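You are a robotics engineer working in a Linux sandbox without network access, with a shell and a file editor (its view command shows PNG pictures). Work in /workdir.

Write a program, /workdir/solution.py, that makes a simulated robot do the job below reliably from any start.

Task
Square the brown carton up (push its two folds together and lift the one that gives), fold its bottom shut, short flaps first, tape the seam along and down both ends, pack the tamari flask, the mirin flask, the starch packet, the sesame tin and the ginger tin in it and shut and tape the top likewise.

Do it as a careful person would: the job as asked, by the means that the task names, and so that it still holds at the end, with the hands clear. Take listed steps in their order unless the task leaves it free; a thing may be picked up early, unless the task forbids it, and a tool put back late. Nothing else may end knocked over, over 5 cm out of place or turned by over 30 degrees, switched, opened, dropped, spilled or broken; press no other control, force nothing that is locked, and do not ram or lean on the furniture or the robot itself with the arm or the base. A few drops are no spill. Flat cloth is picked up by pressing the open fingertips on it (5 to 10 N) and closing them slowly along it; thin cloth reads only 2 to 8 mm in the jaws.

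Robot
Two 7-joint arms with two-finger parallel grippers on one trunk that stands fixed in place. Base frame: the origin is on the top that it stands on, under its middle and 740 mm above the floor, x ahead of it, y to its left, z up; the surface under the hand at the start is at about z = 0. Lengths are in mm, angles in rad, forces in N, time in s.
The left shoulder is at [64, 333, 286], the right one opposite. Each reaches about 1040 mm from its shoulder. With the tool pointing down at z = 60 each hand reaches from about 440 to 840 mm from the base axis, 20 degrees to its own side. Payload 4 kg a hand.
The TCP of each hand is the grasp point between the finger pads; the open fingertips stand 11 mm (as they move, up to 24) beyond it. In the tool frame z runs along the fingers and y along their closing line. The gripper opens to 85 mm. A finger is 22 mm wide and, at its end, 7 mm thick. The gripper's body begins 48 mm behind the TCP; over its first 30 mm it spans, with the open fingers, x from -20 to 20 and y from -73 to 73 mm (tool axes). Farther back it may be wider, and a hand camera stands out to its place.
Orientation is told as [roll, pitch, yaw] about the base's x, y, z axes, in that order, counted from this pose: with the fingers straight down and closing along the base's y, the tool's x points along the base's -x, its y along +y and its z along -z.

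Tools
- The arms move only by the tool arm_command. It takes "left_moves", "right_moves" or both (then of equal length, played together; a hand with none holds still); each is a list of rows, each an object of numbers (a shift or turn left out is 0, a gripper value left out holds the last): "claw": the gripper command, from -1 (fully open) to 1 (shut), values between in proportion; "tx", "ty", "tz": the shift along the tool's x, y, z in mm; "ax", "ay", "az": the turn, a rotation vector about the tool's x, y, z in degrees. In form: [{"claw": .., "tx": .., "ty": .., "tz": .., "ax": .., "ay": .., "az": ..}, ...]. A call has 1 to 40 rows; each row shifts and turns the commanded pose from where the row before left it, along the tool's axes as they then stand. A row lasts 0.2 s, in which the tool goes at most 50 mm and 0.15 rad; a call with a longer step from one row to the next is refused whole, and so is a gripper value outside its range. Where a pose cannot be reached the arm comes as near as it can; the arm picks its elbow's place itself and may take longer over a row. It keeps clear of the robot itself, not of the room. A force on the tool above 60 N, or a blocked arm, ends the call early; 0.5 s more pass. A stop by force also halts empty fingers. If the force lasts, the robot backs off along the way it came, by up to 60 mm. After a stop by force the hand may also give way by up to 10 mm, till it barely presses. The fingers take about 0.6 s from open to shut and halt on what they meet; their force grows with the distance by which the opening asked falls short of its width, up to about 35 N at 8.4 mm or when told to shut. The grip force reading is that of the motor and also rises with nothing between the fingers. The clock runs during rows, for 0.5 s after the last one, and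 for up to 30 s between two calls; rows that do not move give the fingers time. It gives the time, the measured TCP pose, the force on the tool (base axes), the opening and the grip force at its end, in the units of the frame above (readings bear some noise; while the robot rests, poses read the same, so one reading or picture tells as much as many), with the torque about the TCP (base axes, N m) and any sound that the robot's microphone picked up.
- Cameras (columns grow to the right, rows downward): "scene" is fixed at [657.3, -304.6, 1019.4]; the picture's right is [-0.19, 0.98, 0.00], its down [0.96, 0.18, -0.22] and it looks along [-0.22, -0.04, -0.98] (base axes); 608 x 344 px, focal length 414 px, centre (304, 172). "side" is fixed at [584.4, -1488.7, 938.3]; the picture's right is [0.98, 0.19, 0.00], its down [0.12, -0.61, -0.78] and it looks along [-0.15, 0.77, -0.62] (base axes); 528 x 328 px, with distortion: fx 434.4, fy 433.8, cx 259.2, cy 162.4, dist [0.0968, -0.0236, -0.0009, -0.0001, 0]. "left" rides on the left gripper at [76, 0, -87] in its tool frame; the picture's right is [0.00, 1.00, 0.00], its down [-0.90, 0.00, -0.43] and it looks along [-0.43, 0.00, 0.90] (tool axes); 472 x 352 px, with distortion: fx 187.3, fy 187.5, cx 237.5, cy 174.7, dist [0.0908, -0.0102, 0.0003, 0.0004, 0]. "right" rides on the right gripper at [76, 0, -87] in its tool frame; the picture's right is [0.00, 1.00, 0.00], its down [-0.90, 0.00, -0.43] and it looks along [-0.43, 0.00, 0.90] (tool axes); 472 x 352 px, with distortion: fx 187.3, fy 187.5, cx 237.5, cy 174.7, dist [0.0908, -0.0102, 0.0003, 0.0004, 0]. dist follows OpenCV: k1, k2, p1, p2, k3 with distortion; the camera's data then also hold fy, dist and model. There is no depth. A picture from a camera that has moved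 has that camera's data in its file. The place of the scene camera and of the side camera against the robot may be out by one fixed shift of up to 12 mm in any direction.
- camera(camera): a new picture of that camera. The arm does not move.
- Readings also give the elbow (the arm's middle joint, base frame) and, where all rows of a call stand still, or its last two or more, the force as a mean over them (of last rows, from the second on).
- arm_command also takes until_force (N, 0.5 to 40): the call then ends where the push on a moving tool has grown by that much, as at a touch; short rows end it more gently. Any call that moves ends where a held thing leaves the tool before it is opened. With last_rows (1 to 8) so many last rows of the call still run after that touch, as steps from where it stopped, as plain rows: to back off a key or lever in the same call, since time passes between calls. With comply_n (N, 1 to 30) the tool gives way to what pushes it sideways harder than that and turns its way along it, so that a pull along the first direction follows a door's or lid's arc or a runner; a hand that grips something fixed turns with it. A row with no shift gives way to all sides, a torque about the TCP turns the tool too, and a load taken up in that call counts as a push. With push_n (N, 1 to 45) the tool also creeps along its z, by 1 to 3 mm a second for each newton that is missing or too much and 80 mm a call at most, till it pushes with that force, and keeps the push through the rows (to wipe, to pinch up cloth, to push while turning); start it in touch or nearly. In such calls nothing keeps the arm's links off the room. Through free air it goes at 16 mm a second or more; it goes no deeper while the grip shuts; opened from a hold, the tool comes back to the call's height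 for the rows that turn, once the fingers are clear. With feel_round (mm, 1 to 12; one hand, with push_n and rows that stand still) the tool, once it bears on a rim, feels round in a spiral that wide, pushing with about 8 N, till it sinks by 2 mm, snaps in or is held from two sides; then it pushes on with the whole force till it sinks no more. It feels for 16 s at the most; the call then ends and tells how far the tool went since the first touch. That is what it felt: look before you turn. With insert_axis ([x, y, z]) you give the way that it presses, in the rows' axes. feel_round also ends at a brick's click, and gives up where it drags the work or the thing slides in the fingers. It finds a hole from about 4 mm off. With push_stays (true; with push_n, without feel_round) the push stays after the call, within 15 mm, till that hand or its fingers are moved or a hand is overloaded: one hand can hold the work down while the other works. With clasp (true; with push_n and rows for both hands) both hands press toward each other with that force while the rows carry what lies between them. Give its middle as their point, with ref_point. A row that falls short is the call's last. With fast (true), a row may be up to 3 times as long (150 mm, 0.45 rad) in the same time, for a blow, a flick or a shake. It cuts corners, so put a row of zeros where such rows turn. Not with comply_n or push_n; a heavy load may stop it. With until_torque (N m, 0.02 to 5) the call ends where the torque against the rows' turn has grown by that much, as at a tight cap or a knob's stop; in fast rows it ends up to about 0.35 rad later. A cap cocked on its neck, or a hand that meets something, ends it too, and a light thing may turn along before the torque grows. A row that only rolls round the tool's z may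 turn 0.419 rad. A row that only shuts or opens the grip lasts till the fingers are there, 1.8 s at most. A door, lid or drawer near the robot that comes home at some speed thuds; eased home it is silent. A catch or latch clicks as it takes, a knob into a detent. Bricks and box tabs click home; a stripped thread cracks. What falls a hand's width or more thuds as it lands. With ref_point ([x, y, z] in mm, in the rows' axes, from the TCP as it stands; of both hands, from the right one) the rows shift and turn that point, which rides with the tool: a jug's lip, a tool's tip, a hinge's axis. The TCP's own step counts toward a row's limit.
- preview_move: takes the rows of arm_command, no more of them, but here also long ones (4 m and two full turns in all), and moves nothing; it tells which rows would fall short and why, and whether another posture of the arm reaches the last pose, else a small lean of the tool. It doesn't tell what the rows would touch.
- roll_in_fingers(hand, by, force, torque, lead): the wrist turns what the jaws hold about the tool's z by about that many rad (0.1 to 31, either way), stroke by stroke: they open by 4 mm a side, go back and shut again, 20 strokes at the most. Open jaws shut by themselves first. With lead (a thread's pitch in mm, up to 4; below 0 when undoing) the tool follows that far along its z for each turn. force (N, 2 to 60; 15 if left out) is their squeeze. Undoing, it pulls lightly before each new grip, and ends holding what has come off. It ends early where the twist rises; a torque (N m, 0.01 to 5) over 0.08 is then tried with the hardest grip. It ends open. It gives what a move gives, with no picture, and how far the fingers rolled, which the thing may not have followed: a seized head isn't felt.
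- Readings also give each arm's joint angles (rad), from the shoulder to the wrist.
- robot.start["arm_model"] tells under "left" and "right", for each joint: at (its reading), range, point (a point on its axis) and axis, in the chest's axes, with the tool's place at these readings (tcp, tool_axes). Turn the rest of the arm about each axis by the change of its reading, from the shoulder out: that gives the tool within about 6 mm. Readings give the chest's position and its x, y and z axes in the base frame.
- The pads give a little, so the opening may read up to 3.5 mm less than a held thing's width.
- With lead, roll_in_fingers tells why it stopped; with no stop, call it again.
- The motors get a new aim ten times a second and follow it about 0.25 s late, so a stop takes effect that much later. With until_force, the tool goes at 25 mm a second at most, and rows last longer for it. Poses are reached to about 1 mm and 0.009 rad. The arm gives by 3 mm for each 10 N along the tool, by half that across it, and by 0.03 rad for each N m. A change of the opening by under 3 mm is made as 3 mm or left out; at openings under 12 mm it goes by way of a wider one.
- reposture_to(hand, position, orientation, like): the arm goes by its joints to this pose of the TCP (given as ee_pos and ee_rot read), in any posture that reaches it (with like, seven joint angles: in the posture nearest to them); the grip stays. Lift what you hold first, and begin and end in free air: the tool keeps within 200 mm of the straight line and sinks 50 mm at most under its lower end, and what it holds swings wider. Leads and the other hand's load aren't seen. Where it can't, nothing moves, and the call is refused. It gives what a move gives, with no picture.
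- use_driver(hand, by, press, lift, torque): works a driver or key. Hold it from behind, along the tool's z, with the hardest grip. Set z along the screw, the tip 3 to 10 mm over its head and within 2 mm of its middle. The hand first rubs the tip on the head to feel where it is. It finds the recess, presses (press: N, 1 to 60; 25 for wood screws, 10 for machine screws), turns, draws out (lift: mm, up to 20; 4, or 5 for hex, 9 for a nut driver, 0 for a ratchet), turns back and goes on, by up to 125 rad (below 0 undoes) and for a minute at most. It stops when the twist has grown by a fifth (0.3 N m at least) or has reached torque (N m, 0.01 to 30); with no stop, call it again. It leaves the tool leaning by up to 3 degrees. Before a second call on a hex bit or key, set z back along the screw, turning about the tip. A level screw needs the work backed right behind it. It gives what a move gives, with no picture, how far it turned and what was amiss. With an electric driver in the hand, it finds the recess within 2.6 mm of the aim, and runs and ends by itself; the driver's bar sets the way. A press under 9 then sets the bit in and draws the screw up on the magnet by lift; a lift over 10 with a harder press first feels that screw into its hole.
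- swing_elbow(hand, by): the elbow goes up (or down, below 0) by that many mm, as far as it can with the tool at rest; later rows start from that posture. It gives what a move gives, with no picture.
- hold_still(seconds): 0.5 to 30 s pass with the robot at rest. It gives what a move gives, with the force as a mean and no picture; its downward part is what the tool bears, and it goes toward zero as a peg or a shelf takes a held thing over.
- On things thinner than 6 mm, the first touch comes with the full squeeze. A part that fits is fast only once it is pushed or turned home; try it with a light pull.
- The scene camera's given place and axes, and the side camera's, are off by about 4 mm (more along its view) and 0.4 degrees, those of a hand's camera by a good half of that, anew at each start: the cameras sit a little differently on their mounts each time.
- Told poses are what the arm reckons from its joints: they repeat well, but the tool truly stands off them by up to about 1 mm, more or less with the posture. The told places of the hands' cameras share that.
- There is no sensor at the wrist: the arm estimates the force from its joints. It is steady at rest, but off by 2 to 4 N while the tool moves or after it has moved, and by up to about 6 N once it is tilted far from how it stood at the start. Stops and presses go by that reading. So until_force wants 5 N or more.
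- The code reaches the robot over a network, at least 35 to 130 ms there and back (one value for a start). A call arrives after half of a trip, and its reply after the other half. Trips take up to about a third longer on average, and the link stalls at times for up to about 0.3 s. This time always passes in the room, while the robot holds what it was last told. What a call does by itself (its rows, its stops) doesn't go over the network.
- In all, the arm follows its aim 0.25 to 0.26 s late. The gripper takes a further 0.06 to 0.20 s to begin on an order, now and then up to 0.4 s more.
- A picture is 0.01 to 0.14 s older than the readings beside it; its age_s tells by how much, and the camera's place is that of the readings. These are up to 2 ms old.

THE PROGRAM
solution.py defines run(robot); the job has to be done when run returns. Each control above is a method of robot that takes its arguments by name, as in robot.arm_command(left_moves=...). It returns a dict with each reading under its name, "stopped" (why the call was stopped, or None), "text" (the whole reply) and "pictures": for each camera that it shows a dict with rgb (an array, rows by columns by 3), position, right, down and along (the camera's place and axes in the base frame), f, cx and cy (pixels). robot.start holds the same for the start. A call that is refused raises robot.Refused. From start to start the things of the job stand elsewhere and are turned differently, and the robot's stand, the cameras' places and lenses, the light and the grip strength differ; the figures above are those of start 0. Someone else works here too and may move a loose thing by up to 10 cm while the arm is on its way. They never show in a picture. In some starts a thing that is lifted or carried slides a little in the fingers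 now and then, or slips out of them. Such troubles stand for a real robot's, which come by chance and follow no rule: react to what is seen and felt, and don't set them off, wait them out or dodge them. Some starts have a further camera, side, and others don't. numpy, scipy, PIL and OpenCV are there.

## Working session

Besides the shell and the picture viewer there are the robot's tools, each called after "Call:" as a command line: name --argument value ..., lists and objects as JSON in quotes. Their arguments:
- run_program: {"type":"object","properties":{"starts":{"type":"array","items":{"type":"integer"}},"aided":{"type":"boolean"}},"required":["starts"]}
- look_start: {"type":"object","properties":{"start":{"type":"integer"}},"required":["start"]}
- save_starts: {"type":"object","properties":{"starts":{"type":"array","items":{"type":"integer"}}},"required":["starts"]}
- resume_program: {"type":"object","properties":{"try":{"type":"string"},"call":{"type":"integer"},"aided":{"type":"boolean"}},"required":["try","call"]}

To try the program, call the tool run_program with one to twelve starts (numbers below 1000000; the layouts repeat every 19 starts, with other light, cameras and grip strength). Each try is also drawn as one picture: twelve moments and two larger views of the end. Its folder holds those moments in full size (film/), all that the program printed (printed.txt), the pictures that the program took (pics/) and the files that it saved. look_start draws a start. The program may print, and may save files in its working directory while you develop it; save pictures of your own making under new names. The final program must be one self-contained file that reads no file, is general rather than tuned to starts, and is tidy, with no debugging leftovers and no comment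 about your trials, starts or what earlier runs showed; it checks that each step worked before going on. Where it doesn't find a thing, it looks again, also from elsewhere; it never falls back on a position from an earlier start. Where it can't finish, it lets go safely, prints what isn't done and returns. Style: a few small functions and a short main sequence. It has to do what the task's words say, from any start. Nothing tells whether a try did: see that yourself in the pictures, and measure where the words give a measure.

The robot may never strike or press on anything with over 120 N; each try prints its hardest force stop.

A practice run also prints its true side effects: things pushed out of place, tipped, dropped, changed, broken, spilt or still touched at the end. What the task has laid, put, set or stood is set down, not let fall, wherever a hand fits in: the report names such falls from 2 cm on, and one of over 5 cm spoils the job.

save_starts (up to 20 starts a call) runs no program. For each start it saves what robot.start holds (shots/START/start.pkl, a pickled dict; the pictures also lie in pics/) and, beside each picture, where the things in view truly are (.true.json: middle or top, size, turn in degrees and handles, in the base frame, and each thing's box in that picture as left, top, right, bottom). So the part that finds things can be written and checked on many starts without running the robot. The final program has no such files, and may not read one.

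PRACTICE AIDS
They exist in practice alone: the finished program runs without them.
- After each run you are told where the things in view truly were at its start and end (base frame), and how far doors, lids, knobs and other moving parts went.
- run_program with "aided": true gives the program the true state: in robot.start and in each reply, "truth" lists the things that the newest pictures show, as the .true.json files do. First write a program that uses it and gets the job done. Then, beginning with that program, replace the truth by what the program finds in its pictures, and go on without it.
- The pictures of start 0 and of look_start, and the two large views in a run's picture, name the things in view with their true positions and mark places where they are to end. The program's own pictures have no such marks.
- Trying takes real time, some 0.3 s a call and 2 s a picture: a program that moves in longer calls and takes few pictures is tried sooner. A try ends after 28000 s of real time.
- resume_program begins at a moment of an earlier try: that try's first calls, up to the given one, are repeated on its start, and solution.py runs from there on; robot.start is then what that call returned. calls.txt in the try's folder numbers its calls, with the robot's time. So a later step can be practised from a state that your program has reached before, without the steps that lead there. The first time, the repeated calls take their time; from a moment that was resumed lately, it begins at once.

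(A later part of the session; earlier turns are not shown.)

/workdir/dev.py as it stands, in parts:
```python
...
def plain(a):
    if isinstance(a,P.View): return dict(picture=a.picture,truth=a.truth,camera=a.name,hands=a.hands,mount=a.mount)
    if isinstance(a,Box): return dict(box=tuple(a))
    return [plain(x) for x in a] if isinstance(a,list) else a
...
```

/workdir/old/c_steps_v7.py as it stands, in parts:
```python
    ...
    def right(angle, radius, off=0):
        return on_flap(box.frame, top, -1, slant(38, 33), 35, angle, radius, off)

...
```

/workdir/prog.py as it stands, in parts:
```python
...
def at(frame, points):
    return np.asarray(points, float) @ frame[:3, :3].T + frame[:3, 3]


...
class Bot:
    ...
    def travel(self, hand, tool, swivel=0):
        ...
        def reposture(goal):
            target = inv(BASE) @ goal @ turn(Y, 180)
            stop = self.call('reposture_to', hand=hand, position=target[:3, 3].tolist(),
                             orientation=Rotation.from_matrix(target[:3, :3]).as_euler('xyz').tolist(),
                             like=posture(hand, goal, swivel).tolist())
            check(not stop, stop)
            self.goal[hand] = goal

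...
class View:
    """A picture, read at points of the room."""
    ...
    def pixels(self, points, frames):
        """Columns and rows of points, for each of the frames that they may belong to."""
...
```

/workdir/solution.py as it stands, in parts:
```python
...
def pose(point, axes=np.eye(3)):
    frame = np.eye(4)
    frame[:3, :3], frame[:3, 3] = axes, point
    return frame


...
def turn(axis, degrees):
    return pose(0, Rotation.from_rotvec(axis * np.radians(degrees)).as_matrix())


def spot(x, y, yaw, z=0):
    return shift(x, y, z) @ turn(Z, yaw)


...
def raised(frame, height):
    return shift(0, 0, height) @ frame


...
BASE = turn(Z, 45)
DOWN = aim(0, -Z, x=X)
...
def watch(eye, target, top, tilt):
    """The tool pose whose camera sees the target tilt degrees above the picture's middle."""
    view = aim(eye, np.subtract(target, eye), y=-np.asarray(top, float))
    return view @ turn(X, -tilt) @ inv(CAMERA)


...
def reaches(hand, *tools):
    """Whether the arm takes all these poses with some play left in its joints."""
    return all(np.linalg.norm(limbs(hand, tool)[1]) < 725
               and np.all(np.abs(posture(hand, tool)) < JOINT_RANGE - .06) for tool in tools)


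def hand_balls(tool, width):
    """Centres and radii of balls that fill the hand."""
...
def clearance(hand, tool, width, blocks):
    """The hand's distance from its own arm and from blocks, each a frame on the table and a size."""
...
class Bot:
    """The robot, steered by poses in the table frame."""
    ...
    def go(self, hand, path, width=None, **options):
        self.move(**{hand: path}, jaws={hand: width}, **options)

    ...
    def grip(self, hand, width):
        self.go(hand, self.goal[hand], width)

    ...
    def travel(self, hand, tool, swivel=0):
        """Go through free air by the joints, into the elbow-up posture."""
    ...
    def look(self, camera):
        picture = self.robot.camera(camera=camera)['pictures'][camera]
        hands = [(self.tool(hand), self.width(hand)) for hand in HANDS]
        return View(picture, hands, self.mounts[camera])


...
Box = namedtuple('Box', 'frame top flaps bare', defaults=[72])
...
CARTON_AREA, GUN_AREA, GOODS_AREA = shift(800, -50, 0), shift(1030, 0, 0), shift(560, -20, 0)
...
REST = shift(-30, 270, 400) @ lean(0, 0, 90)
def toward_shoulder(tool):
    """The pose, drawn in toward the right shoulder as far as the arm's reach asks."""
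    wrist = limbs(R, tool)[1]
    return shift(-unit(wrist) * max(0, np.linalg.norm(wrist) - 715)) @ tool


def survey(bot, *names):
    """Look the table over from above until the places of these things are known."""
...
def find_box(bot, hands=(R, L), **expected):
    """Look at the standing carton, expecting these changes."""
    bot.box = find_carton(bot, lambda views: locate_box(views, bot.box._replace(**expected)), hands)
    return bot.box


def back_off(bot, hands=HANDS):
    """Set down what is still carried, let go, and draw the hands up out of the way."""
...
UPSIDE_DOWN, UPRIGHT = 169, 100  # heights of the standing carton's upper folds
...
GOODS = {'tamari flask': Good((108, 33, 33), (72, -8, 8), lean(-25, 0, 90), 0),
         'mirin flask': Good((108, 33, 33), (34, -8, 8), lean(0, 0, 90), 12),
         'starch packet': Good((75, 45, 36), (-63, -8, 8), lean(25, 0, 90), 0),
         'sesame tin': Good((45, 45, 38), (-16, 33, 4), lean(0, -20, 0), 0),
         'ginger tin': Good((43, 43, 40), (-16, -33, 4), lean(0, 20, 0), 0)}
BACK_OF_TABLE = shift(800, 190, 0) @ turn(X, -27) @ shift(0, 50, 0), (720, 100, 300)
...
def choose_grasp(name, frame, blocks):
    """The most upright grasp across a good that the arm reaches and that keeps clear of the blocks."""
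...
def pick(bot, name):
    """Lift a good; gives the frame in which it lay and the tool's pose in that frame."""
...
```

View /workdir/runs/100_start400/film.png

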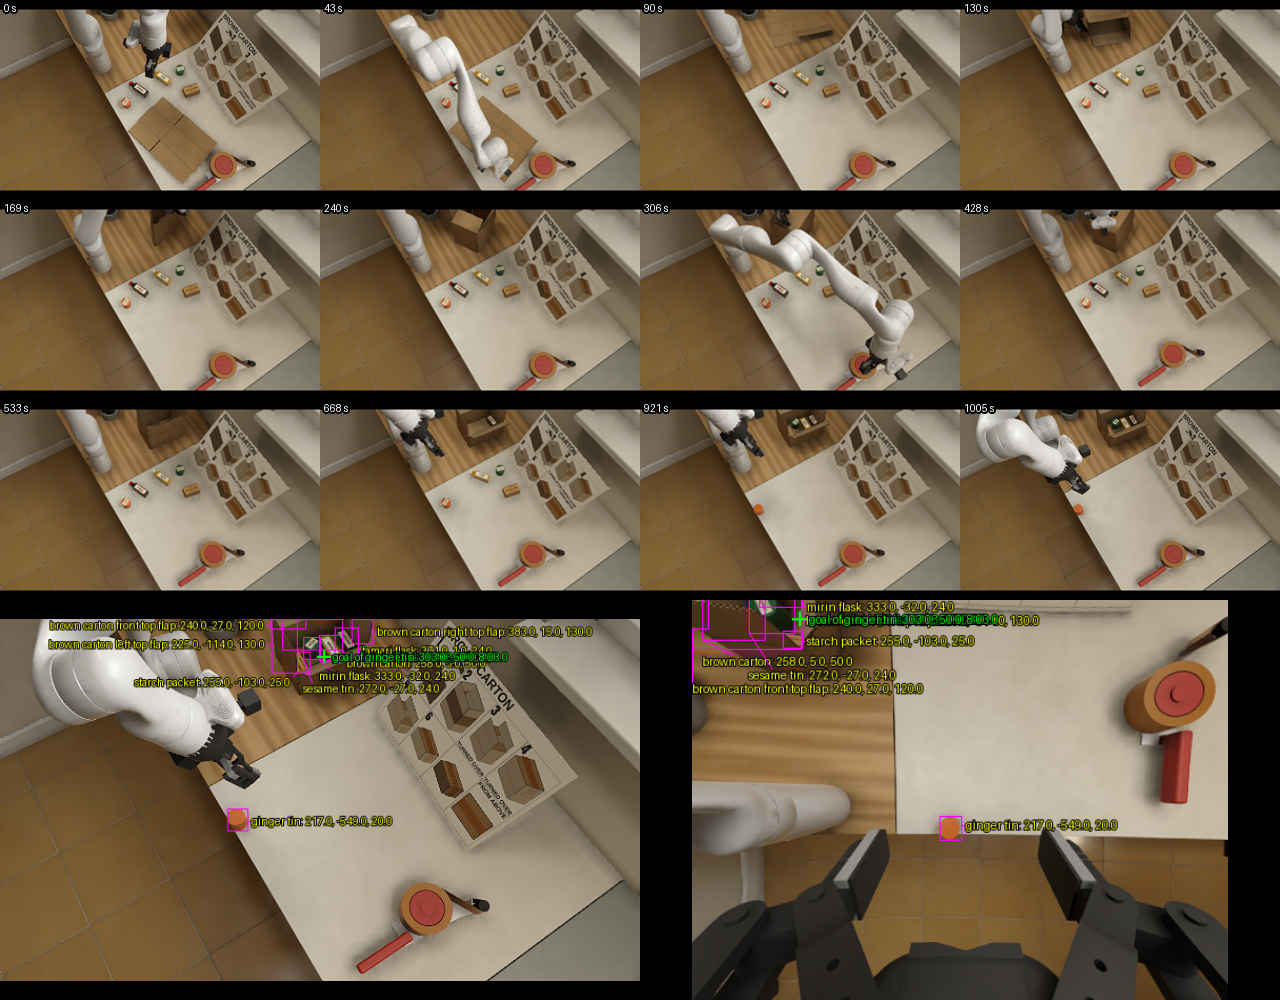

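```bash
cd /workdir; sed -n 222,320p runs/100_start400/calls.txt | awk '{printf "%s:%s:%s  ", $1,$2,substr($4,1,3); if (NR%8==0) print ""}'; echo; grep -l "held thing left" runs/*/printed.txt | tail -40; grep -h "held thing left" runs/*/log.txt | cut -c1-150 | grep -v "left hand" | tail -40
```

```text
222:615.3:arm  223:616.7:arm  224:618.3:arm  225:621.0:rep  226:621.1:cam  227:622.5:arm  228:629.9:rep  229:630.0:cam  
230:631.1:arm  231:633.7:arm  232:635.2:arm  233:636.2:arm  234:636.9:rep  235:638.0:arm  236:640.2:arm  237:641.6:arm  
238:645.2:rep  239:646.0:arm  240:647.9:rep  241:648.0:cam  242:648.1:cam  243:650.5:rep  244:660.8:rep  245:660.9:cam  
246:661.8:arm  247:662.6:arm  248:667.6:rep  249:667.7:cam  250:670.0:rep  251:670.1:cam  252:677.7:rep  253:677.8:cam  
254:679.0:arm  255:681.6:arm  256:682.6:arm  257:683.6:arm  258:685.8:rep  259:691.3:rep  260:691.4:cam  261:691.6:cam  
262:694.1:arm  263:696.7:arm  264:698.1:arm  265:699.7:arm  266:701.1:arm  267:702.5:arm  268:704.5:rep  269:704.6:cam  
270:706.0:arm  271:710.1:rep  272:710.2:cam  273:711.3:arm  274:714.0:arm  275:715.7:arm  276:716.7:arm  277:718.5:rep  
278:721.9:rep  279:722.0:cam  280:722.1:cam  281:724.6:arm  282:727.8:arm  283:728.8:arm  284:730.2:arm  285:731.7:arm  
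286:734.0:rep  287:734.2:cam  288:735.5:arm  289:742.1:rep  290:742.2:cam  291:743.6:arm  292:746.2:arm  293:747.9:arm  
294:749.1:arm  295:751.0:rep  296:753.5:rep  297:753.6:cam  298:753.8:cam  299:756.2:arm  300:759.5:arm  301:761.0:arm  
302:762.5:arm  303:763.9:arm  304:768.8:rep  305:768.9:cam  306:770.2:arm  307:776.8:rep  308:777.0:cam  309:778.2:arm  
310:780.8:arm  311:782.5:arm  312:783.5:arm  313:785.9:rep  314:787.7:rep  315:788.8:arm  316:791.0:arm  317:792.9:arm  
318:797.4:rep  319:798.2:arm  320:800.1:rep  
runs/037_start3/printed.txt
runs/044_start3/printed.txt
runs/054_start11/printed.txt
runs/063_start11/printed.txt
runs/063_start3/printed.txt
runs/067_start115/printed.txt
runs/067_start120/printed.txt
runs/067_start122/printed.txt
runs/067_start123/printed.txt
runs/067_start127/printed.txt
runs/067_start129/printed.txt
runs/069_start120/printed.txt
runs/070_start129/printed.txt
runs/075_start192/printed.txt
runs/075_start195/printed.txt
runs/075_start197/printed.txt
runs/075_start203/printed.txt
runs/075_start206/printed.txt
runs/078_start213/printed.txt
runs/078_start217/printed.txt
runs/078_start220/printed.txt
runs/078_start221/printed.txt
runs/078_start223/printed.txt
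runs/078_start224/printed.txt
runs/078_start226/printed.txt
runs/081_start230/printed.txt
runs/081_start231/printed.txt
runs/081_start236/printed.txt
runs/081_start237/printed.txt
runs/083_start242/printed.txt
runs/083_start245/printed.txt
runs/083_start246/printed.txt
runs/091_start391/printed.txt
runs/091_start392/printed.txt
runs/091_start394/printed.txt
runs/098_start394/printed.txt
runs/099_start394/printed.txt
runs/100_start400/printed.txt
#68 119s raise_flap:700 R[847. -77.  36.] e0 F[ 0.4 -0.6  1.7] w72.5 stopped in row 4 (right hand): the held thing left the tool; the commanded pose i
#15 45s raise_flap:700 R[ 936. -106.   31.] e0 F[-1.   0.6  1.6] w75.2 stopped in row 4 (right hand): the held thing left the tool; the commanded pose
#30 67s raise_flap:700 R[933. -96.  32.] e0 F[-0.8 -1.3  2. ] w75.2 stopped in row 4 (right hand): the held thing left the tool; the commanded pose is
#47 88s raise_flap:700 R[929. -77.  30.] e0 F[-0.1  0.4  0. ] w74.0 stopped in row 3 (right hand): the held thing left the tool; the commanded pose is
#62 110s raise_flap:700 R[929. -61.  30.] e0 F[ 0.6 -1.8  0. ] w73.3 stopped in row 3 (right hand): the held thing left the tool; the commanded pose i
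#19 31s  R[790.  66.  36.] e0 F[ 1.9 -0.2  0.9] w68.1 stopped in row 3 (right hand): the held thing left the tool; the commanded pose is now the measu
#12 29s  R[ 939. -115.   21.] e0 F[-1.3 -1.5  2.2] w76.9 stopped in row 1 (right hand): the held thing left the tool; the commanded pose is now the me
#14 44s raise_flap:722 R[ 838. -151.   20.] e0 F[-4.8 -0.7  4.4] w77.2 stopped in row 1 (right hand): the held thing left the tool; the commanded pose
#87 219s slide_gun:918 R[1027.   -1.   72.] e0 F[1.1 0.1 0.9] w70.3 stopped in row 7 (right hand): the held thing left the tool; the commanded pose is
#14 44s raise_flap:722 R[ 865. -155.   20.] e0 F[ 0.4 -3.   4. ] w77.3 stopped in row 1 (right hand): the held thing left the tool; the commanded pose
#219 560s pick:1149 R[651. 104. 185.] e0 F[ 1.3  0.9 -1.3] w0.0 stopped in row 4 (right hand): the held thing left the tool; the commanded pose is now
TROUBLE pick:1149 stopped in row 4 (right hand): the held thing left the tool; the commanded pose is now the measured one
#186 517s pick:1149 R[ 612. -212.  195.] e0 F[-2.5  0.7  1.4] w0.0 stopped in row 4 (right hand): the held thing left the tool; the commanded pose is 
TROUBLE pick:1149 stopped in row 4 (right hand): the held thing left the tool; the commanded pose is now the measured one
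#291 726s put:1160 R[447. 125. 248.] e0 F[ 0.3  0.  -1.3] w0.0 heard: thud stopped (right hand): the held thing left the tool; the commanded pose is n
TROUBLE put:1160 stopped (right hand): the held thing left the tool; the commanded pose is now the measured one
#367 908s slide_gun:929 R[982.  25.  73.] e0 F[-1.   1.4  1.1] w69.3 stopped in row 5 (right hand): the held thing left the tool; the commanded pose i
#408 1006s slide_gun:929 R[1056.   -1.   74.] e0 F[-2.2  3.2  1.6] w69.1 stopped in row 18 (right hand): the held thing left the tool; the commanded p
#87 223s slide_gun:929 R[1082.   41.   74.] e0 F[ 0.1  1.8 -0.4] w70.4 stopped in row 6 (right hand): the held thing left the tool; the commanded pose
#14 44s raise_flap:732 R[ 884. -152.   20.] e0 F[-0.1  0.7  0.4] w77.6 stopped in row 1 (right hand): the held thing left the tool; the commanded pose
#419 1058s stow_gun:987 R[817. -75. 196.] e0 F[ 2.3 -0.4  2.9] w0.0 heard: thud stopped in row 8 (right hand): the held thing left the tool; the comma
TROUBLE stow_gun:987 stopped in row 8 (right hand): the held thing left the tool; the commanded pose is now the measured one
#488 1220s slide_gun:944 R[1111.   82.   73.] e0 F[ 0.8 -0.6  2. ] w70.6 stopped in row 18 (right hand): the held thing left the tool; the commanded p
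#14 44s raise_flap:747 R[ 775. -144.   19.] e0 F[-1.6 -1.3  0.5] w78.0 stopped in row 1 (right hand): the held thing left the tool; the commanded pose
#15 44s raise_flap:748 R[ 976. -144.   31.] e0 F[ 2.3 -0.1  0. ] w77.2 stopped in row 3 (right hand): the held thing left the tool; the commanded pose
#30 68s raise_flap:750 R[ 963. -104.   49.] e0 F[1.6 0.4 2.3] w62.0 stopped in row 8 (right hand): the held thing left the tool; the commanded pose is
#112 273s stow_gun:989 R[933. -98.  88.] e0 F[-1.1  0.6  0.2] w0.0 stopped in row 4 (right hand): the held thing left the tool; the commanded pose is 
TROUBLE stow_gun:989 stopped in row 4 (right hand): the held thing left the tool; the commanded pose is now the measured one
#15 46s raise_flap:757 R[ 912. -143.   30.] e0 F[-0.6 -1.6  3.5] w78.5 stopped in row 3 (right hand): the held thing left the tool; the commanded pose
#421 1132s slide_gun:998 R[1152.   -4.   73.] e0 F[-1.3 -0.5 -2.5] w70.3 stopped in row 18 (right hand): the held thing left the tool; the commanded p
#124 329s fetch_gun:1023 R[816. -75. 197.] e0 F[ 0.4 -0.6 -1. ] w0.0 heard: thud stopped in row 5 (right hand): the held thing left the tool; the comm
TROUBLE fetch_gun:1023 stopped in row 5 (right hand): the held thing left the tool; the commanded pose is now the measured one
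#162 403s stow_gun:1045 R[922. -78.  98.] e0 F[ 1.  -0.3 -0.1] w0.0 heard: thud stopped in row 4 (right hand): the held thing left the tool; the comma
TROUBLE stow_gun:1045 stopped in row 4 (right hand): the held thing left the tool; the commanded pose is now the measured one
#14 46s raise_flap:756 R[ 836. -154.   20.] e0 F[-0.8  0.1  2.8] w78.0 stopped in row 1 (right hand): the held thing left the tool; the commanded pose
#369 990s run_tape:1067 R[656.   3. 272.] e0 F[ 1.1  0.9 -0.1] w0.0 stopped in row 5 (right hand): the held thing left the tool; the commanded pose is
TROUBLE run_tape:1067 stopped in row 5 (right hand): the held thing left the tool; the commanded pose is now the measured one
#50 1110s right_gun:1011 R[852. -48. 325.] e0 F[0.1 2.5 0.5] w0.0 stopped in row 8 (right hand): the held thing left the tool; the commanded pose is n
TROUBLE right_gun:1011 stopped in row 8 (right hand): the held thing left the tool; the commanded pose is now the measured one
#112 1243s slide_gun:1053 R[1043.   -3.   73.] e0 F[-1.8 -0.1  2.2] w69.6 stopped in row 15 (right hand): the held thing left the tool; the commanded 
```

```bash
cd /workdir; cat > /tmp/sheet.py <<'EOF'
import sys,glob,json,os,cv2,numpy as np
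sys.path.insert(0,'/workdir')
import prog as P
def load(f):
    j=json.load(open(f[:-4]+'.json')); return j
rows=[]
for run in sys.argv[1:]:
    fs=sorted(glob.glob(run+'/pics/*_right.png')); tiles=[]
    for f in fs:
        j=load(f); n=int(os.path.basename(f)[:3]); pos=P.at(P.BASE,j['position'])
        l=f'{run}/pics/{n-1:03d}_left.png'
        if os.path.exists(l) and abs(pos[2]-230)<14 and pos[1]<40 or os.path.exists(l) and abs(pos[2]-299)<8 and pos[1]<40:
            for g in (l,f):
                im=cv2.imread(g); h,w=im.shape[:2]
                im=im[h//2-150:h//2+50,w//2-100:w//2+100] if g==l else im[h//2-175:h//2+65,w//2-120:w//2+120]
                tiles.append(cv2.resize(im,(200,200),interpolation=cv2.INTER_AREA))
    tiles=(tiles+[np.zeros((200,200,3),np.uint8)]*4)[:4]
    r=np.hstack(tiles); cv2.putText(r,run.split('start')[-1],(2,14),0,.55,(0,255,255),2); rows.append(r)
if len(rows)%2: rows.append(rows[0]*0)
cv2.imwrite('/workdir/v/a.png',np.vstack([np.hstack(rows[i:i+2]) for i in range(0,len(rows),2)]))
EOF
python /tmp/sheet.py runs/100_start40*; cat runs/100_start401/pics/$(ls runs/100_start401/pics | grep json | tail -1)
```

```text
{"position": [844.4, -733.3, 313.3], "right": [-0.6376, -0.7704, 0.0019], "down": [-0.7564, 0.6256, -0.191], "along": [0.1459, -0.1233, -0.9816], "f": 187.3, "cx": 237.5, "cy": 174.7, "fy": 187.5, "dist": [0.0908, -0.0102, 0.0003, 0.0004, 0], "model": "radial", "age_s": 0.084}
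```

View /workdir/v/a.png

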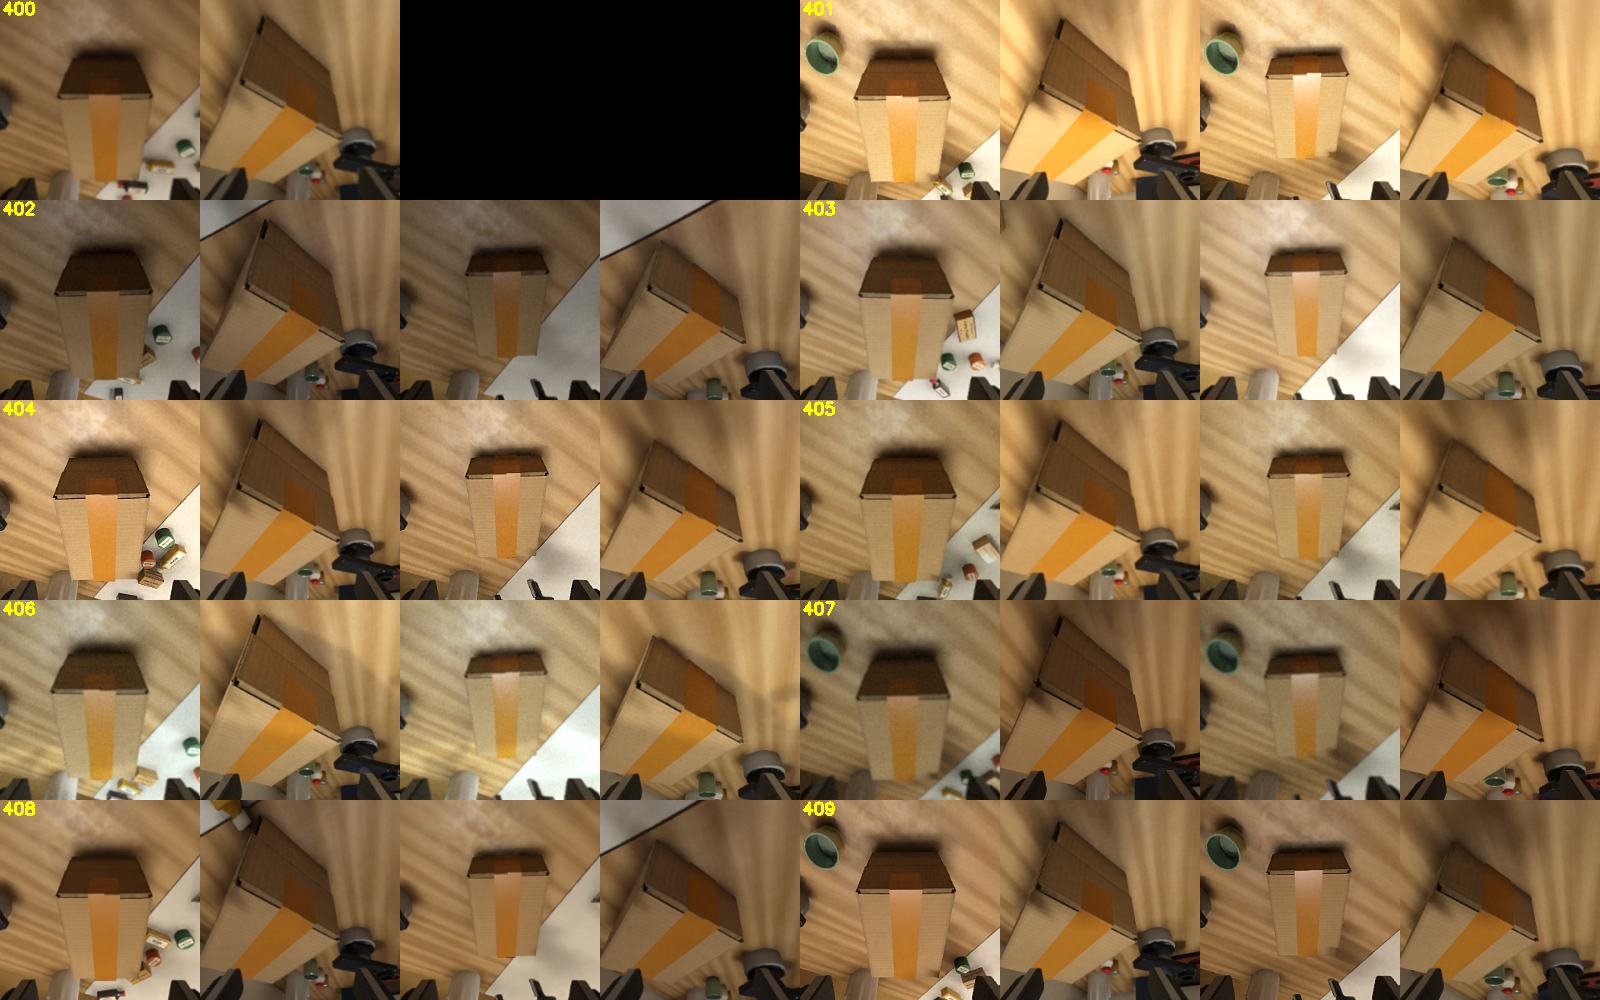

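```bash
cd /workdir; cat /tmp/head.py; for s in 401 403 405 407 408; do echo $s; sed -n 205,232p runs/100_start$s/calls.txt | awk '{printf "%s:%s  ", $1,substr($4,1,3)}'; echo; done; ls runs/100_start401/pics | head -8; python - <<'EOF'
import json,glob
f=sorted(glob.glob('/workdir/shots/*/pics/*right.true.json'))[0]
import pickle
for g in glob.glob('/workdir/shots/*/pics/*scene.true.json')[:1]:
    j=json.load(open(g)); 
    for t in (j if isinstance(j,list) else j.get('things',j)):
        if any(k in t['name'] for k in ('flask','tin','packet')): print(t)
EOF
```

```text
import sys; sys.path.insert(0,'/workdir')
import dev, prog as P, numpy as np, cv2
from prog import *
def state(bot,tag,cam='right',save=False):
    v=bot.look(cam); t=v.truth; T=dev.tbox(t,bot.box); B=bot.box.frame
    g=t.get('red tape gun'); s=''
    if g and T:
        c,k=at(inv(T.frame)@BASE,[g['centre'],g['handles'][0]]); d=c-k; a=np.degrees(np.arctan2(-d[2],d[0]))+9.8
        r=c-bot.box.top*Z+142*np.array([cos(a),0,-sin(a)])-50.5*np.array([sin(a),0,cos(a)]); s=f'r{r.round()} a{a:.0f}'
    print(tag,'box',T and dev.xyy(inv(B)@T.frame)[:2].round(),s,'FR',(bot.force(R)@B[:3,:3]+3*Z)[::2].round(),'FL',(bot.force(L)@B[:3,:3])[::2].round(),f'w{bot.width(R):.0f}',*[l[7:] for l in bot.state['text'].split('\n') if l.startswith('heard')])
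    if save: cv2.imwrite(f'x_{tag}.png',v.picture['rgb'][:,:,::-1])
401
205:rep  206:cam  207:cam  208:rep  209:arm  210:rep  211:cam  212:arm  213:arm  214:arm  215:arm  216:rep  217:rep  218:cam  219:cam  220:arm  221:arm  222:arm  223:arm  224:arm  225:rep  226:cam  227:arm  228:rep  229:cam  230:arm  231:arm  232:arm  
403
205:arm  206:rep  207:cam  208:cam  209:rep  210:arm  211:rep  212:cam  213:arm  214:arm  215:arm  216:arm  217:rep  218:rep  219:cam  220:cam  221:arm  222:arm  223:arm  224:arm  225:arm  226:rep  227:cam  228:arm  229:rep  230:cam  231:arm  232:arm  
405
205:arm  206:arm  207:arm  208:arm  209:rep  210:rep  211:cam  212:cam  213:arm  214:arm  215:arm  216:arm  217:arm  218:rep  219:cam  220:arm  221:rep  222:cam  223:arm  224:arm  225:arm  226:arm  227:rep  228:rep  229:cam  230:cam  231:arm  232:arm  
407
205:rep  206:cam  207:cam  208:rep  209:arm  210:rep  211:cam  212:arm  213:arm  214:arm  215:arm  216:rep  217:rep  218:cam  219:cam  220:arm  221:arm  222:arm  223:arm  224:arm  225:rep  226:cam  227:arm  228:rep  229:cam  230:arm  231:arm  232:arm  
408
205:arm  206:arm  207:arm  208:rep  209:rep  210:cam  211:cam  212:arm  213:arm  214:arm  215:arm  216:arm  217:rep  218:cam  219:arm  220:rep  221:cam  222:arm  223:arm  224:arm  225:arm  226:rep  227:rep  228:cam  229:cam  230:arm  231:arm  232:arm  
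000_left.json
000_left.png
000_right.json
000_right.png
000_scene.json
000_scene.png
000_side.json
000_side.png
{'name': 'tamari flask', 'centre': [211.0, -491.0, 17.0], 'size': [108.0, 33.0, 33.0], 'yaw': -105.0, 'tilt': 0, 'foot_top_z': [0.0, 33.0], 'box': [261, 208, 294, 240]}
{'name': 'mirin flask', 'centre': [281.0, -375.0, 17.0], 'size': [108.0, 33.0, 33.0], 'yaw': -45.0, 'tilt': 0, 'foot_top_z': [0.0, 33.0], 'box': [236, 178, 274, 197]}
{'name': 'starch packet', 'centre': [331.0, -287.0, 18.0], 'size': [75.0, 45.0, 36.0], 'yaw': 30.0, 'tilt': 0, 'foot_top_z': [0.0, 36.0], 'box': [230, 145, 247, 172]}
{'name': 'sesame tin', 'centre': [398.0, -211.0, 19.0], 'size': [45.0, 45.0, 38.0], 'yaw': -22.0, 'tilt': 0, 'foot_top_z': [0.0, 38.0], 'box': [220, 120, 237, 138]}
{'name': 'ginger tin', 'centre': [503.0, -323.0, 20.0], 'size': [43.0, 43.0, 40.0], 'yaw': -163.0, 'tilt': 0, 'foot_top_z': [0.0, 40.0], 'box': [270, 110, 284, 126]}
```

```bash
cd /workdir; python - <<'EOF'
import glob,pickle,numpy as np
for r in sorted(glob.glob('runs/100_start*')):
    c=[l.split()[3][:3] for l in open(r+'/calls.txt') if l.split()[0].isdigit()]
    s=' '.join(c); i=s.find('cam cam rep arm rep cam arm arm arm arm rep rep cam cam'); print(r,i//4+3)
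    pickle.dump({'left':0,'right':0},open(r+'/mounts.pkl','wb'))
EOF
cat > /tmp/drop.py <<'EOF'
import pickle
def shot(bot,tag):
    v=bot.look(R); pickle.dump(dev.plain(v),open(f'see/{tag}.pkl','wb')); return v
def main(robot):
    bot=Bot(robot); rng=np.random.default_rng(SEED)
    bot.box=Box(spot(230,175,85),UPRIGHT,(0,0,-52,-52)); find_box(bot); bot.travel(L,REST)
    survey(bot,*GOODS)
    for name in GOODS:
        try:
            bot.places.pop(name,None)
            frame,grasp=pick(bot,name)
        except Trouble as e: print(name,e); back_off(bot,[R]); continue
        p=(frame@grasp)[:3,3]; p=np.array([np.clip(p[0],580,720),np.clip(p[1],-120,60),rng.uniform(90,200)])
        for k in range(40):
            tool=pose(p,(turn(Z,rng.uniform(-180,180))@turn(Y,rng.uniform(35,75)*rng.choice([-1,1]))@turn(X,rng.uniform(-35,35))@DOWN)[:3,:3])
            if reaches(R,tool) and hand_balls(tool,60)[0][:,2].min()>70 and clearance(R,tool,60,[(bot.box.frame,(218,282,150)),BACK_OF_TABLE])>20: break
        bot.travel(R,raised(tool,60)); bot.go(R,tool); bot.carrying=None; bot.grip(R,85); bot.go(R,raised(tool,100),wait=5)
    t={}
    for i,(x,y) in enumerate(((-110,-80),(50,10),(-120,60),(20,-130))):
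        bot.travel(R,toward_shoulder(GOODS_AREA@watch([x,y,470],[x/2,y/2+10,0],Y,12))); t.update(shot(bot,f'far{i}').truth)
    for name in GOODS:
        if name not in t: print(name,'gone'); continue
        c=at(BASE,t[name]['centre']); print(name,c,{k:v for k,v in t[name].items() if k in('tilt','size','foot_top_z','yaw')})
        if c[2]>0:
            try: bot.travel(R,raised(choose_grasp(name,spot(*c[:2],t[name]['yaw']+45),[BACK_OF_TABLE]),110)); shot(bot,'near_'+name.split()[0])
            except Trouble as e: print(e)
EOF
(cat /tmp/head.py /tmp/drop.py; echo "SEED=1
def run(robot): dev.RUN.append('100_start401'); dev.go(robot,main)") > solution.py
```

```text
runs/100_start400 208
runs/100_start401 208
runs/100_start402 200
runs/100_start403 209
runs/100_start404 209
runs/100_start405 201
runs/100_start406 209
runs/100_start407 208
runs/100_start408 200
runs/100_start409 208
```

Call:
resume_program --try "100_start401" --call 208 --aided true

```text
start 401: the program ran to its end; ended at 821 s after 115 calls; force stops 0; side effects: none; picture: runs/101_start401/film.png
truly, at the start (base frame, mm): brown carton middle [477.0, -697.0, 2.0], turned -41.0 degrees; tamari flask middle [335.0, -547.0, 17.0], turned -66.0 degrees; brown carton inside top [450.0, -728.0, 74.0], turned -41.0 degrees; mirin flask middle [315.0, -410.0, 17.0], turned 115.0 degrees; starch packet middle [429.0, -491.0, 18.0], turned 138.0 degrees; sesame tin middle [404.0, -359.0, 19.0], turned 169.0 degrees; ginger tin middle [549.0, -486.0, 20.0], turned 151.0 degrees; brown carton left top flap middle [507.0, -616.0, 8.0], turned to 0.0 degrees (shut 90.0, open 0.0); brown carton left wall middle [455.0, -677.0, 8.0], turned to 2.0 degrees (shut 90.0, open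 0.0); brown carton front top flap middle [532.0, -633.0, 2.0], turned to 0.0 degrees (shut 90.0, open 0.0); brown carton left bottom flap middle [402.0, -737.0, 8.0], turned to 0.0 degrees (shut 90.0, open 0.0); brown carton front bottom flap middle [422.0, -760.0, 2.0], turned to 0.0 degrees (shut 90.0, open 0.0); brown carton back top flap middle [638.0, -725.0, 11.0], turned to 0.0 degrees (shut 90.0, open 0.0); brown carton back wall middle [583.0, -788.0, 11.0], turned to 178.0 degrees (shut 90.0, open 0.0); brown carton back bottom flap middle [528.0, -852.0, 11.0], turned to 0.0 degrees (shut 90.0, open 0.0); brown carton right wall middle [606.0, -808.0, 4.0], turned to 2.0 degrees (shut 90.0, open 0.0)
truly, at the end (base frame, mm): brown carton middle [256.0, 2.0, 50.0], turned 39.0 degrees; tamari flask middle [328.0, -512.0, 17.0], turned -55.0 degrees; brown carton inside top [301.0, -54.0, 8.0], turned 39.0 degrees; mirin flask middle [368.0, -507.0, 17.0], turned -64.0 degrees; starch packet middle [462.0, -451.0, 18.0], turned 82.0 degrees; sesame tin middle [462.0, -354.0, 19.0], turned 48.0 degrees; ginger tin middle [508.0, -501.0, 20.0], turned -133.0 degrees; red tape gun middle [658.0, -685.0, 29.0], turned 45.0 degrees; carton leaflet middle [765.0, -362.0, 133.0], turned -43.0 degrees; brown carton front top flap middle [238.0, 24.0, 120.0], turned to -52.5 degrees (shut 90.0, open 0.0); brown carton right top flap middle [382.0, 12.0, 130.0], turned to -0.3 degrees (shut 90.0, open 0.0); brown carton back top flap middle [367.0, -129.0, 121.0], turned to -50.2 degrees (shut 90.0, open 0.0); brown carton left top flap middle [224.0, -117.0, 130.0], turned to -0.5 degrees (shut 90.0, open 0.0); brown carton back wall middle [349.0, -107.0, 50.0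], turned to 91.5 degrees (shut 90.0, open 0.0)
truly, parts that move: brown carton left top flap turns from 90 (shut) to 0 (open) degrees: 0 at the start, -0.7 to 0 on the way, -0.5 at the end; brown carton left wall turns from 90 (shut) to 0 (open) degrees: 2 at the start, 2 to 134.8 on the way, 88.5 at the end; brown carton front top flap turns from 90 (shut) to 0 (open) degrees: 0 at the start, -52.5 to 5.5 on the way, -52.5 at the end; brown carton left bottom flap turns from 90 (shut) to 0 (open) degrees: 0 at the start, 0 to 131 on the way, 89.9 at the end; brown carton front bottom flap turns from 90 (shut) to 0 (open) degrees: 0 at the start, -2.6 to 90.4 on the way, 90.2 at the end; brown carton back top flap turns from 90 (shut) to 0 (open) degrees: 0 at the start, -55.9 to 1.6 on the way, -50.2 at the end; brown carton back wall turns from 90 (shut) to 0 (open) degrees: 178 at the start, 45.2 to 178 on the way, 91.5 at the end; brown carton back bottom flap turns from 90 (shut) to 0 (open) degrees: 0 at the start, -60.2 to 90.4 on the way, 90.1 at the end
tamari flask [ 594.  -130.1   17. ] {'size': [108.0, 33.0, 33.0], 'yaw': -55.0, 'tilt': 0, 'foot_top_z': [0.0, 33.0]}
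mirin flask [618.7 -98.3  17. ] {'size': [108.0, 33.0, 33.0], 'yaw': -64.0, 'tilt': 0, 'foot_top_z': [0.0, 33.0]}
starch packet [645.6   7.8  18. ] {'size': [75.0, 45.0, 36.0], 'yaw': 82.0, 'tilt': 0, 'foot_top_z': [0.0, 36.0]}
sesame tin [577.   76.4  19. ] {'size': [45.0, 45.0, 38.0], 'yaw': 48.0, 'tilt': 0, 'foot_top_z': [0.0, 38.0]}
ginger tin [713.5   4.9  20. ] {'size': [43.0, 43.0, 40.0], 'yaw': -133.0, 'tilt': 0, 'foot_top_z': [0.0, 40.0]}
done
```

```bash
cd /workdir; cat > /tmp/near.py <<'EOF'
import sys,glob,pickle,cv2,numpy as np
sys.path.insert(0,'/workdir')
import prog as P
rows=[]
for run in sys.argv[1:]:
    tiles=[]
    for n in P.GOODS:
        try: d=pickle.load(open(f'{run}/see/near_{n.split()[0]}.pkl','rb')); t=d['truth'][n]
        except Exception: tiles.append(np.zeros((240,240,3),np.uint8)); continue
        v=P.View(d['picture']); u=v.pixels(P.at(P.BASE,[t['centre']]),P.pose(0))[0]
        im=cv2.resize(cv2.getRectSubPix(np.ascontiguousarray(d['picture']['rgb'][:,:,::-1]),(120,120),(float(u[0]),float(u[1]))),(240,240),interpolation=cv2.INTER_CUBIC)
        cv2.putText(im,f"{t['tilt']} {t['foot_top_z']}",(2,14),0,.5,(0,0,255),1); tiles.append(im)
    rows.append(np.hstack(tiles))
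cv2.imwrite('/workdir/v/a.png',np.vstack(rows))
EOF
python /tmp/near.py runs/101_start401; grep -c . runs/101_start401/log.txt; grep "thud\|TROUBLE" runs/101_start401/log.txt | cut -c1-140
```

```text
103
#79 752s  R[580.  30. 120.] e1 F[-3.1  0.8  0.3] w85.1 heard: thud 
#96 787s  R[720.  43. 147.] e1 F[-2.1  2.1  0. ] w85.1 heard: thud 
```

View /workdir/v/a.png

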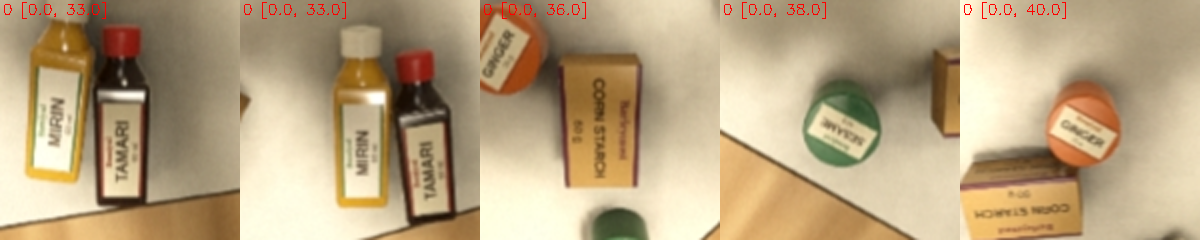

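```bash
cd /workdir; sed -i 's/rng.uniform(90,200)/rng.uniform(130,200)/; s/for k in range(40):/for k in range(400):/; s/tool=pose(p,(turn(Z,rng.uniform(-180,180))@turn(Y,rng.uniform(35,75)\*rng.choice(\[-1,1\]))@turn(X,rng.uniform(-35,35))@DOWN)\[:3,:3\])/tool=pose(p+[0,0,k\/8],slant(rng.uniform(-40,100),rng.uniform(75,110),rng.choice([0,180] if "tin" in name else [-90,-60,60,90])+rng.uniform(-15,15))[:3,:3])/; s/\[0\]\[:,2\].min()>70/[0][:,2].min()>80 and limbs(R,tool)[1][2]>-170/; s/bot.travel(R,raised(tool,60)); bot.go(R,tool);/print(k,tool[:3,2].round(2),tool[:3,3]); bot.travel(R,raised(tool,100)); bot.go(R,tool);/; s/bot.go(R,raised(tool,100),wait=5)/bot.go(R,[backed(tool,50),raised(backed(tool,50),130)],wait=5)/' /tmp/drop.py; (cat /tmp/head.py /tmp/drop.py; echo "SEED=2
def run(robot): dev.RUN.append('100_start401'); dev.go(robot,main)") > solution.py
```

```text
(no output)
```

Call:
resume_program --try "100_start401" --call 208 --aided true

```text
start 401: the program ran to its end; ended at 829 s after 114 calls; force stops 0; side effects: none; picture: runs/102_start401/film.png
truly, at the start (base frame, mm): brown carton middle [477.0, -697.0, 2.0], turned -41.0 degrees; tamari flask middle [335.0, -547.0, 17.0], turned -66.0 degrees; brown carton inside top [450.0, -728.0, 74.0], turned -41.0 degrees; mirin flask middle [315.0, -410.0, 17.0], turned 115.0 degrees; starch packet middle [429.0, -491.0, 18.0], turned 138.0 degrees; sesame tin middle [404.0, -359.0, 19.0], turned 169.0 degrees; ginger tin middle [549.0, -486.0, 20.0], turned 151.0 degrees; brown carton left top flap middle [507.0, -616.0, 8.0], turned to 0.0 degrees (shut 90.0, open 0.0); brown carton left wall middle [455.0, -677.0, 8.0], turned to 2.0 degrees (shut 90.0, open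 0.0); brown carton front top flap middle [532.0, -633.0, 2.0], turned to 0.0 degrees (shut 90.0, open 0.0); brown carton left bottom flap middle [402.0, -737.0, 8.0], turned to 0.0 degrees (shut 90.0, open 0.0); brown carton front bottom flap middle [422.0, -760.0, 2.0], turned to 0.0 degrees (shut 90.0, open 0.0); brown carton back top flap middle [638.0, -725.0, 11.0], turned to 0.0 degrees (shut 90.0, open 0.0); brown carton back wall middle [583.0, -788.0, 11.0], turned to 178.0 degrees (shut 90.0, open 0.0); brown carton back bottom flap middle [528.0, -852.0, 11.0], turned to 0.0 degrees (shut 90.0, open 0.0); brown carton right wall middle [606.0, -808.0, 4.0], turned to 2.0 degrees (shut 90.0, open 0.0)
truly, at the end (base frame, mm): brown carton middle [187.0, 35.0, 50.0], turned 48.0 degrees; tamari flask middle [335.0, -553.0, 17.0], turned -74.0 degrees; mirin flask middle [463.0, -439.0, 17.0], turned 131.0 degrees; starch packet middle [484.0, -475.0, 51.0], turned 158.0 degrees; sesame tin middle [401.0, -99.0, 22.0], turned -52.0 degrees; ginger tin middle [589.0, -460.0, 20.0], turned 18.0 degrees; carton leaflet middle [765.0, -362.0, 133.0], turned -43.0 degrees; red tape gun middle [658.0, -685.0, 29.0], turned 45.0 degrees; brown carton front top flap middle [166.0, 54.0, 120.0], turned to -52.4 degrees (shut 90.0, open 0.0); brown carton right top flap middle [310.0, 64.0, 130.0], turned to -0.3 degrees (shut 90.0, open 0.0); brown carton left top flap middle [173.0, -88.0, 130.0], turned to -0.5 degrees (shut 90.0, open 0.0); brown carton right wall middle [310.0, 64.0, 50.0], turned to 88.5 degrees (shut 90.0, open 0.0); brown carton back top flap middle [316.0, -77.0, 122.0], turned to -47.9 degrees (shut 90.0, open 0.0); brown carton right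 bottom flap middle [286.0, 37.0, 6.0], turned to 89.9 degrees (shut 90.0, open 0.0); brown carton front bottom flap middle [213.0, 11.0, 2.0], turned to 90.2 degrees (shut 90.0, open 0.0)
truly, parts that move: brown carton left top flap turns from 90 (shut) to 0 (open) degrees: 0 at the start, -0.5 to 0 on the way, -0.5 at the end; brown carton left wall turns from 90 (shut) to 0 (open) degrees: 2 at the start, 2 to 88.5 on the way, 88.5 at the end; brown carton front top flap turns from 90 (shut) to 0 (open) degrees: 0 at the start, -52.5 to 0 on the way, -52.4 at the end; brown carton left bottom flap turns from 90 (shut) to 0 (open) degrees: 0 at the start, 0 to 89.9 on the way, 89.9 at the end; brown carton front bottom flap turns from 90 (shut) to 0 (open) degrees: 0 at the start, 0 to 90.2 on the way, 90.2 at the end; brown carton back top flap turns from 90 (shut) to 0 (open) degrees: 0 at the start, -50.2 to 0 on the way, -47.9 at the end; brown carton back wall turns from 90 (shut) to 0 (open) degrees: 178 at the start, 91.5 to 178 on the way, 91.5 at the end; brown carton back bottom flap turns from 90 (shut) to 0 (open) degrees: 0 at the start, 0 to 90.1 on the way, 90.1 at the end
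#24 pick:1285 stopped in row 2 (right hand): the held thing left the tool; the commanded pose is now the measured one
tamari flask stopped in row 2 (right hand): the held thing left the tool; the commanded pose is now the measured one
16 [ 0.4  0.9 -0. ] [580.  -67.9 150.3]
#54 pick:1279 stopped in row 10 (right hand): the force on the tool changed by as much as was asked; the commanded pose now lies on the row's line, as far along as the tool got
1 [ 0.2  0.9 -0.2] [648.9 -43.5 142.8]
10 [-0.1  1.  -0.2] [580.   29.  174.7]
0 [ 0.4  0.9 -0.2] [720.   42.7 169.4]
tamari flask [ 627.9 -154.1   17. ] {'size': [108.0, 33.0, 33.0], 'yaw': -74.0, 'tilt': 0, 'foot_top_z': [0.0, 33.0]}
mirin flask [637.8  17.   17. ] {'size': [108.0, 33.0, 33.0], 'yaw': 131.0, 'tilt': 180, 'foot_top_z': [0.0, 33.0]}
starch packet [678.1   6.4  51. ] {'size': [75.0, 45.0, 36.0], 'yaw': 158.0, 'tilt': 0, 'foot_top_z': [33.0, 69.0]}
sesame tin [353.6 213.5  22. ] {'size': [45.0, 45.0, 38.0], 'yaw': -52.0, 'tilt': 89, 'foot_top_z': [-9.0, 53.0]}
ginger tin [741.8  91.2  20. ] {'size': [43.0, 43.0, 40.0], 'yaw': 18.0, 'tilt': 0, 'foot_top_z': [0.0, 40.0]}
done
```

```bash
cd /workdir; python /tmp/near.py runs/102_start401; python - <<'EOF'
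import pickle,cv2,numpy as np
a=cv2.imread('/workdir/v/a.png')
b=np.hstack([pickle.load(open(f'/workdir/runs/102_start401/see/far{i}.pkl','rb'))['picture']['rgb'][:,:,::-1] for i in (0,1,2)])
cv2.imwrite('/workdir/v/a.png',np.vstack([np.pad(a,((0,0),(0,b.shape[1]-a.shape[1]),(0,0))),b]))
EOF
```

```text
(no output)
```

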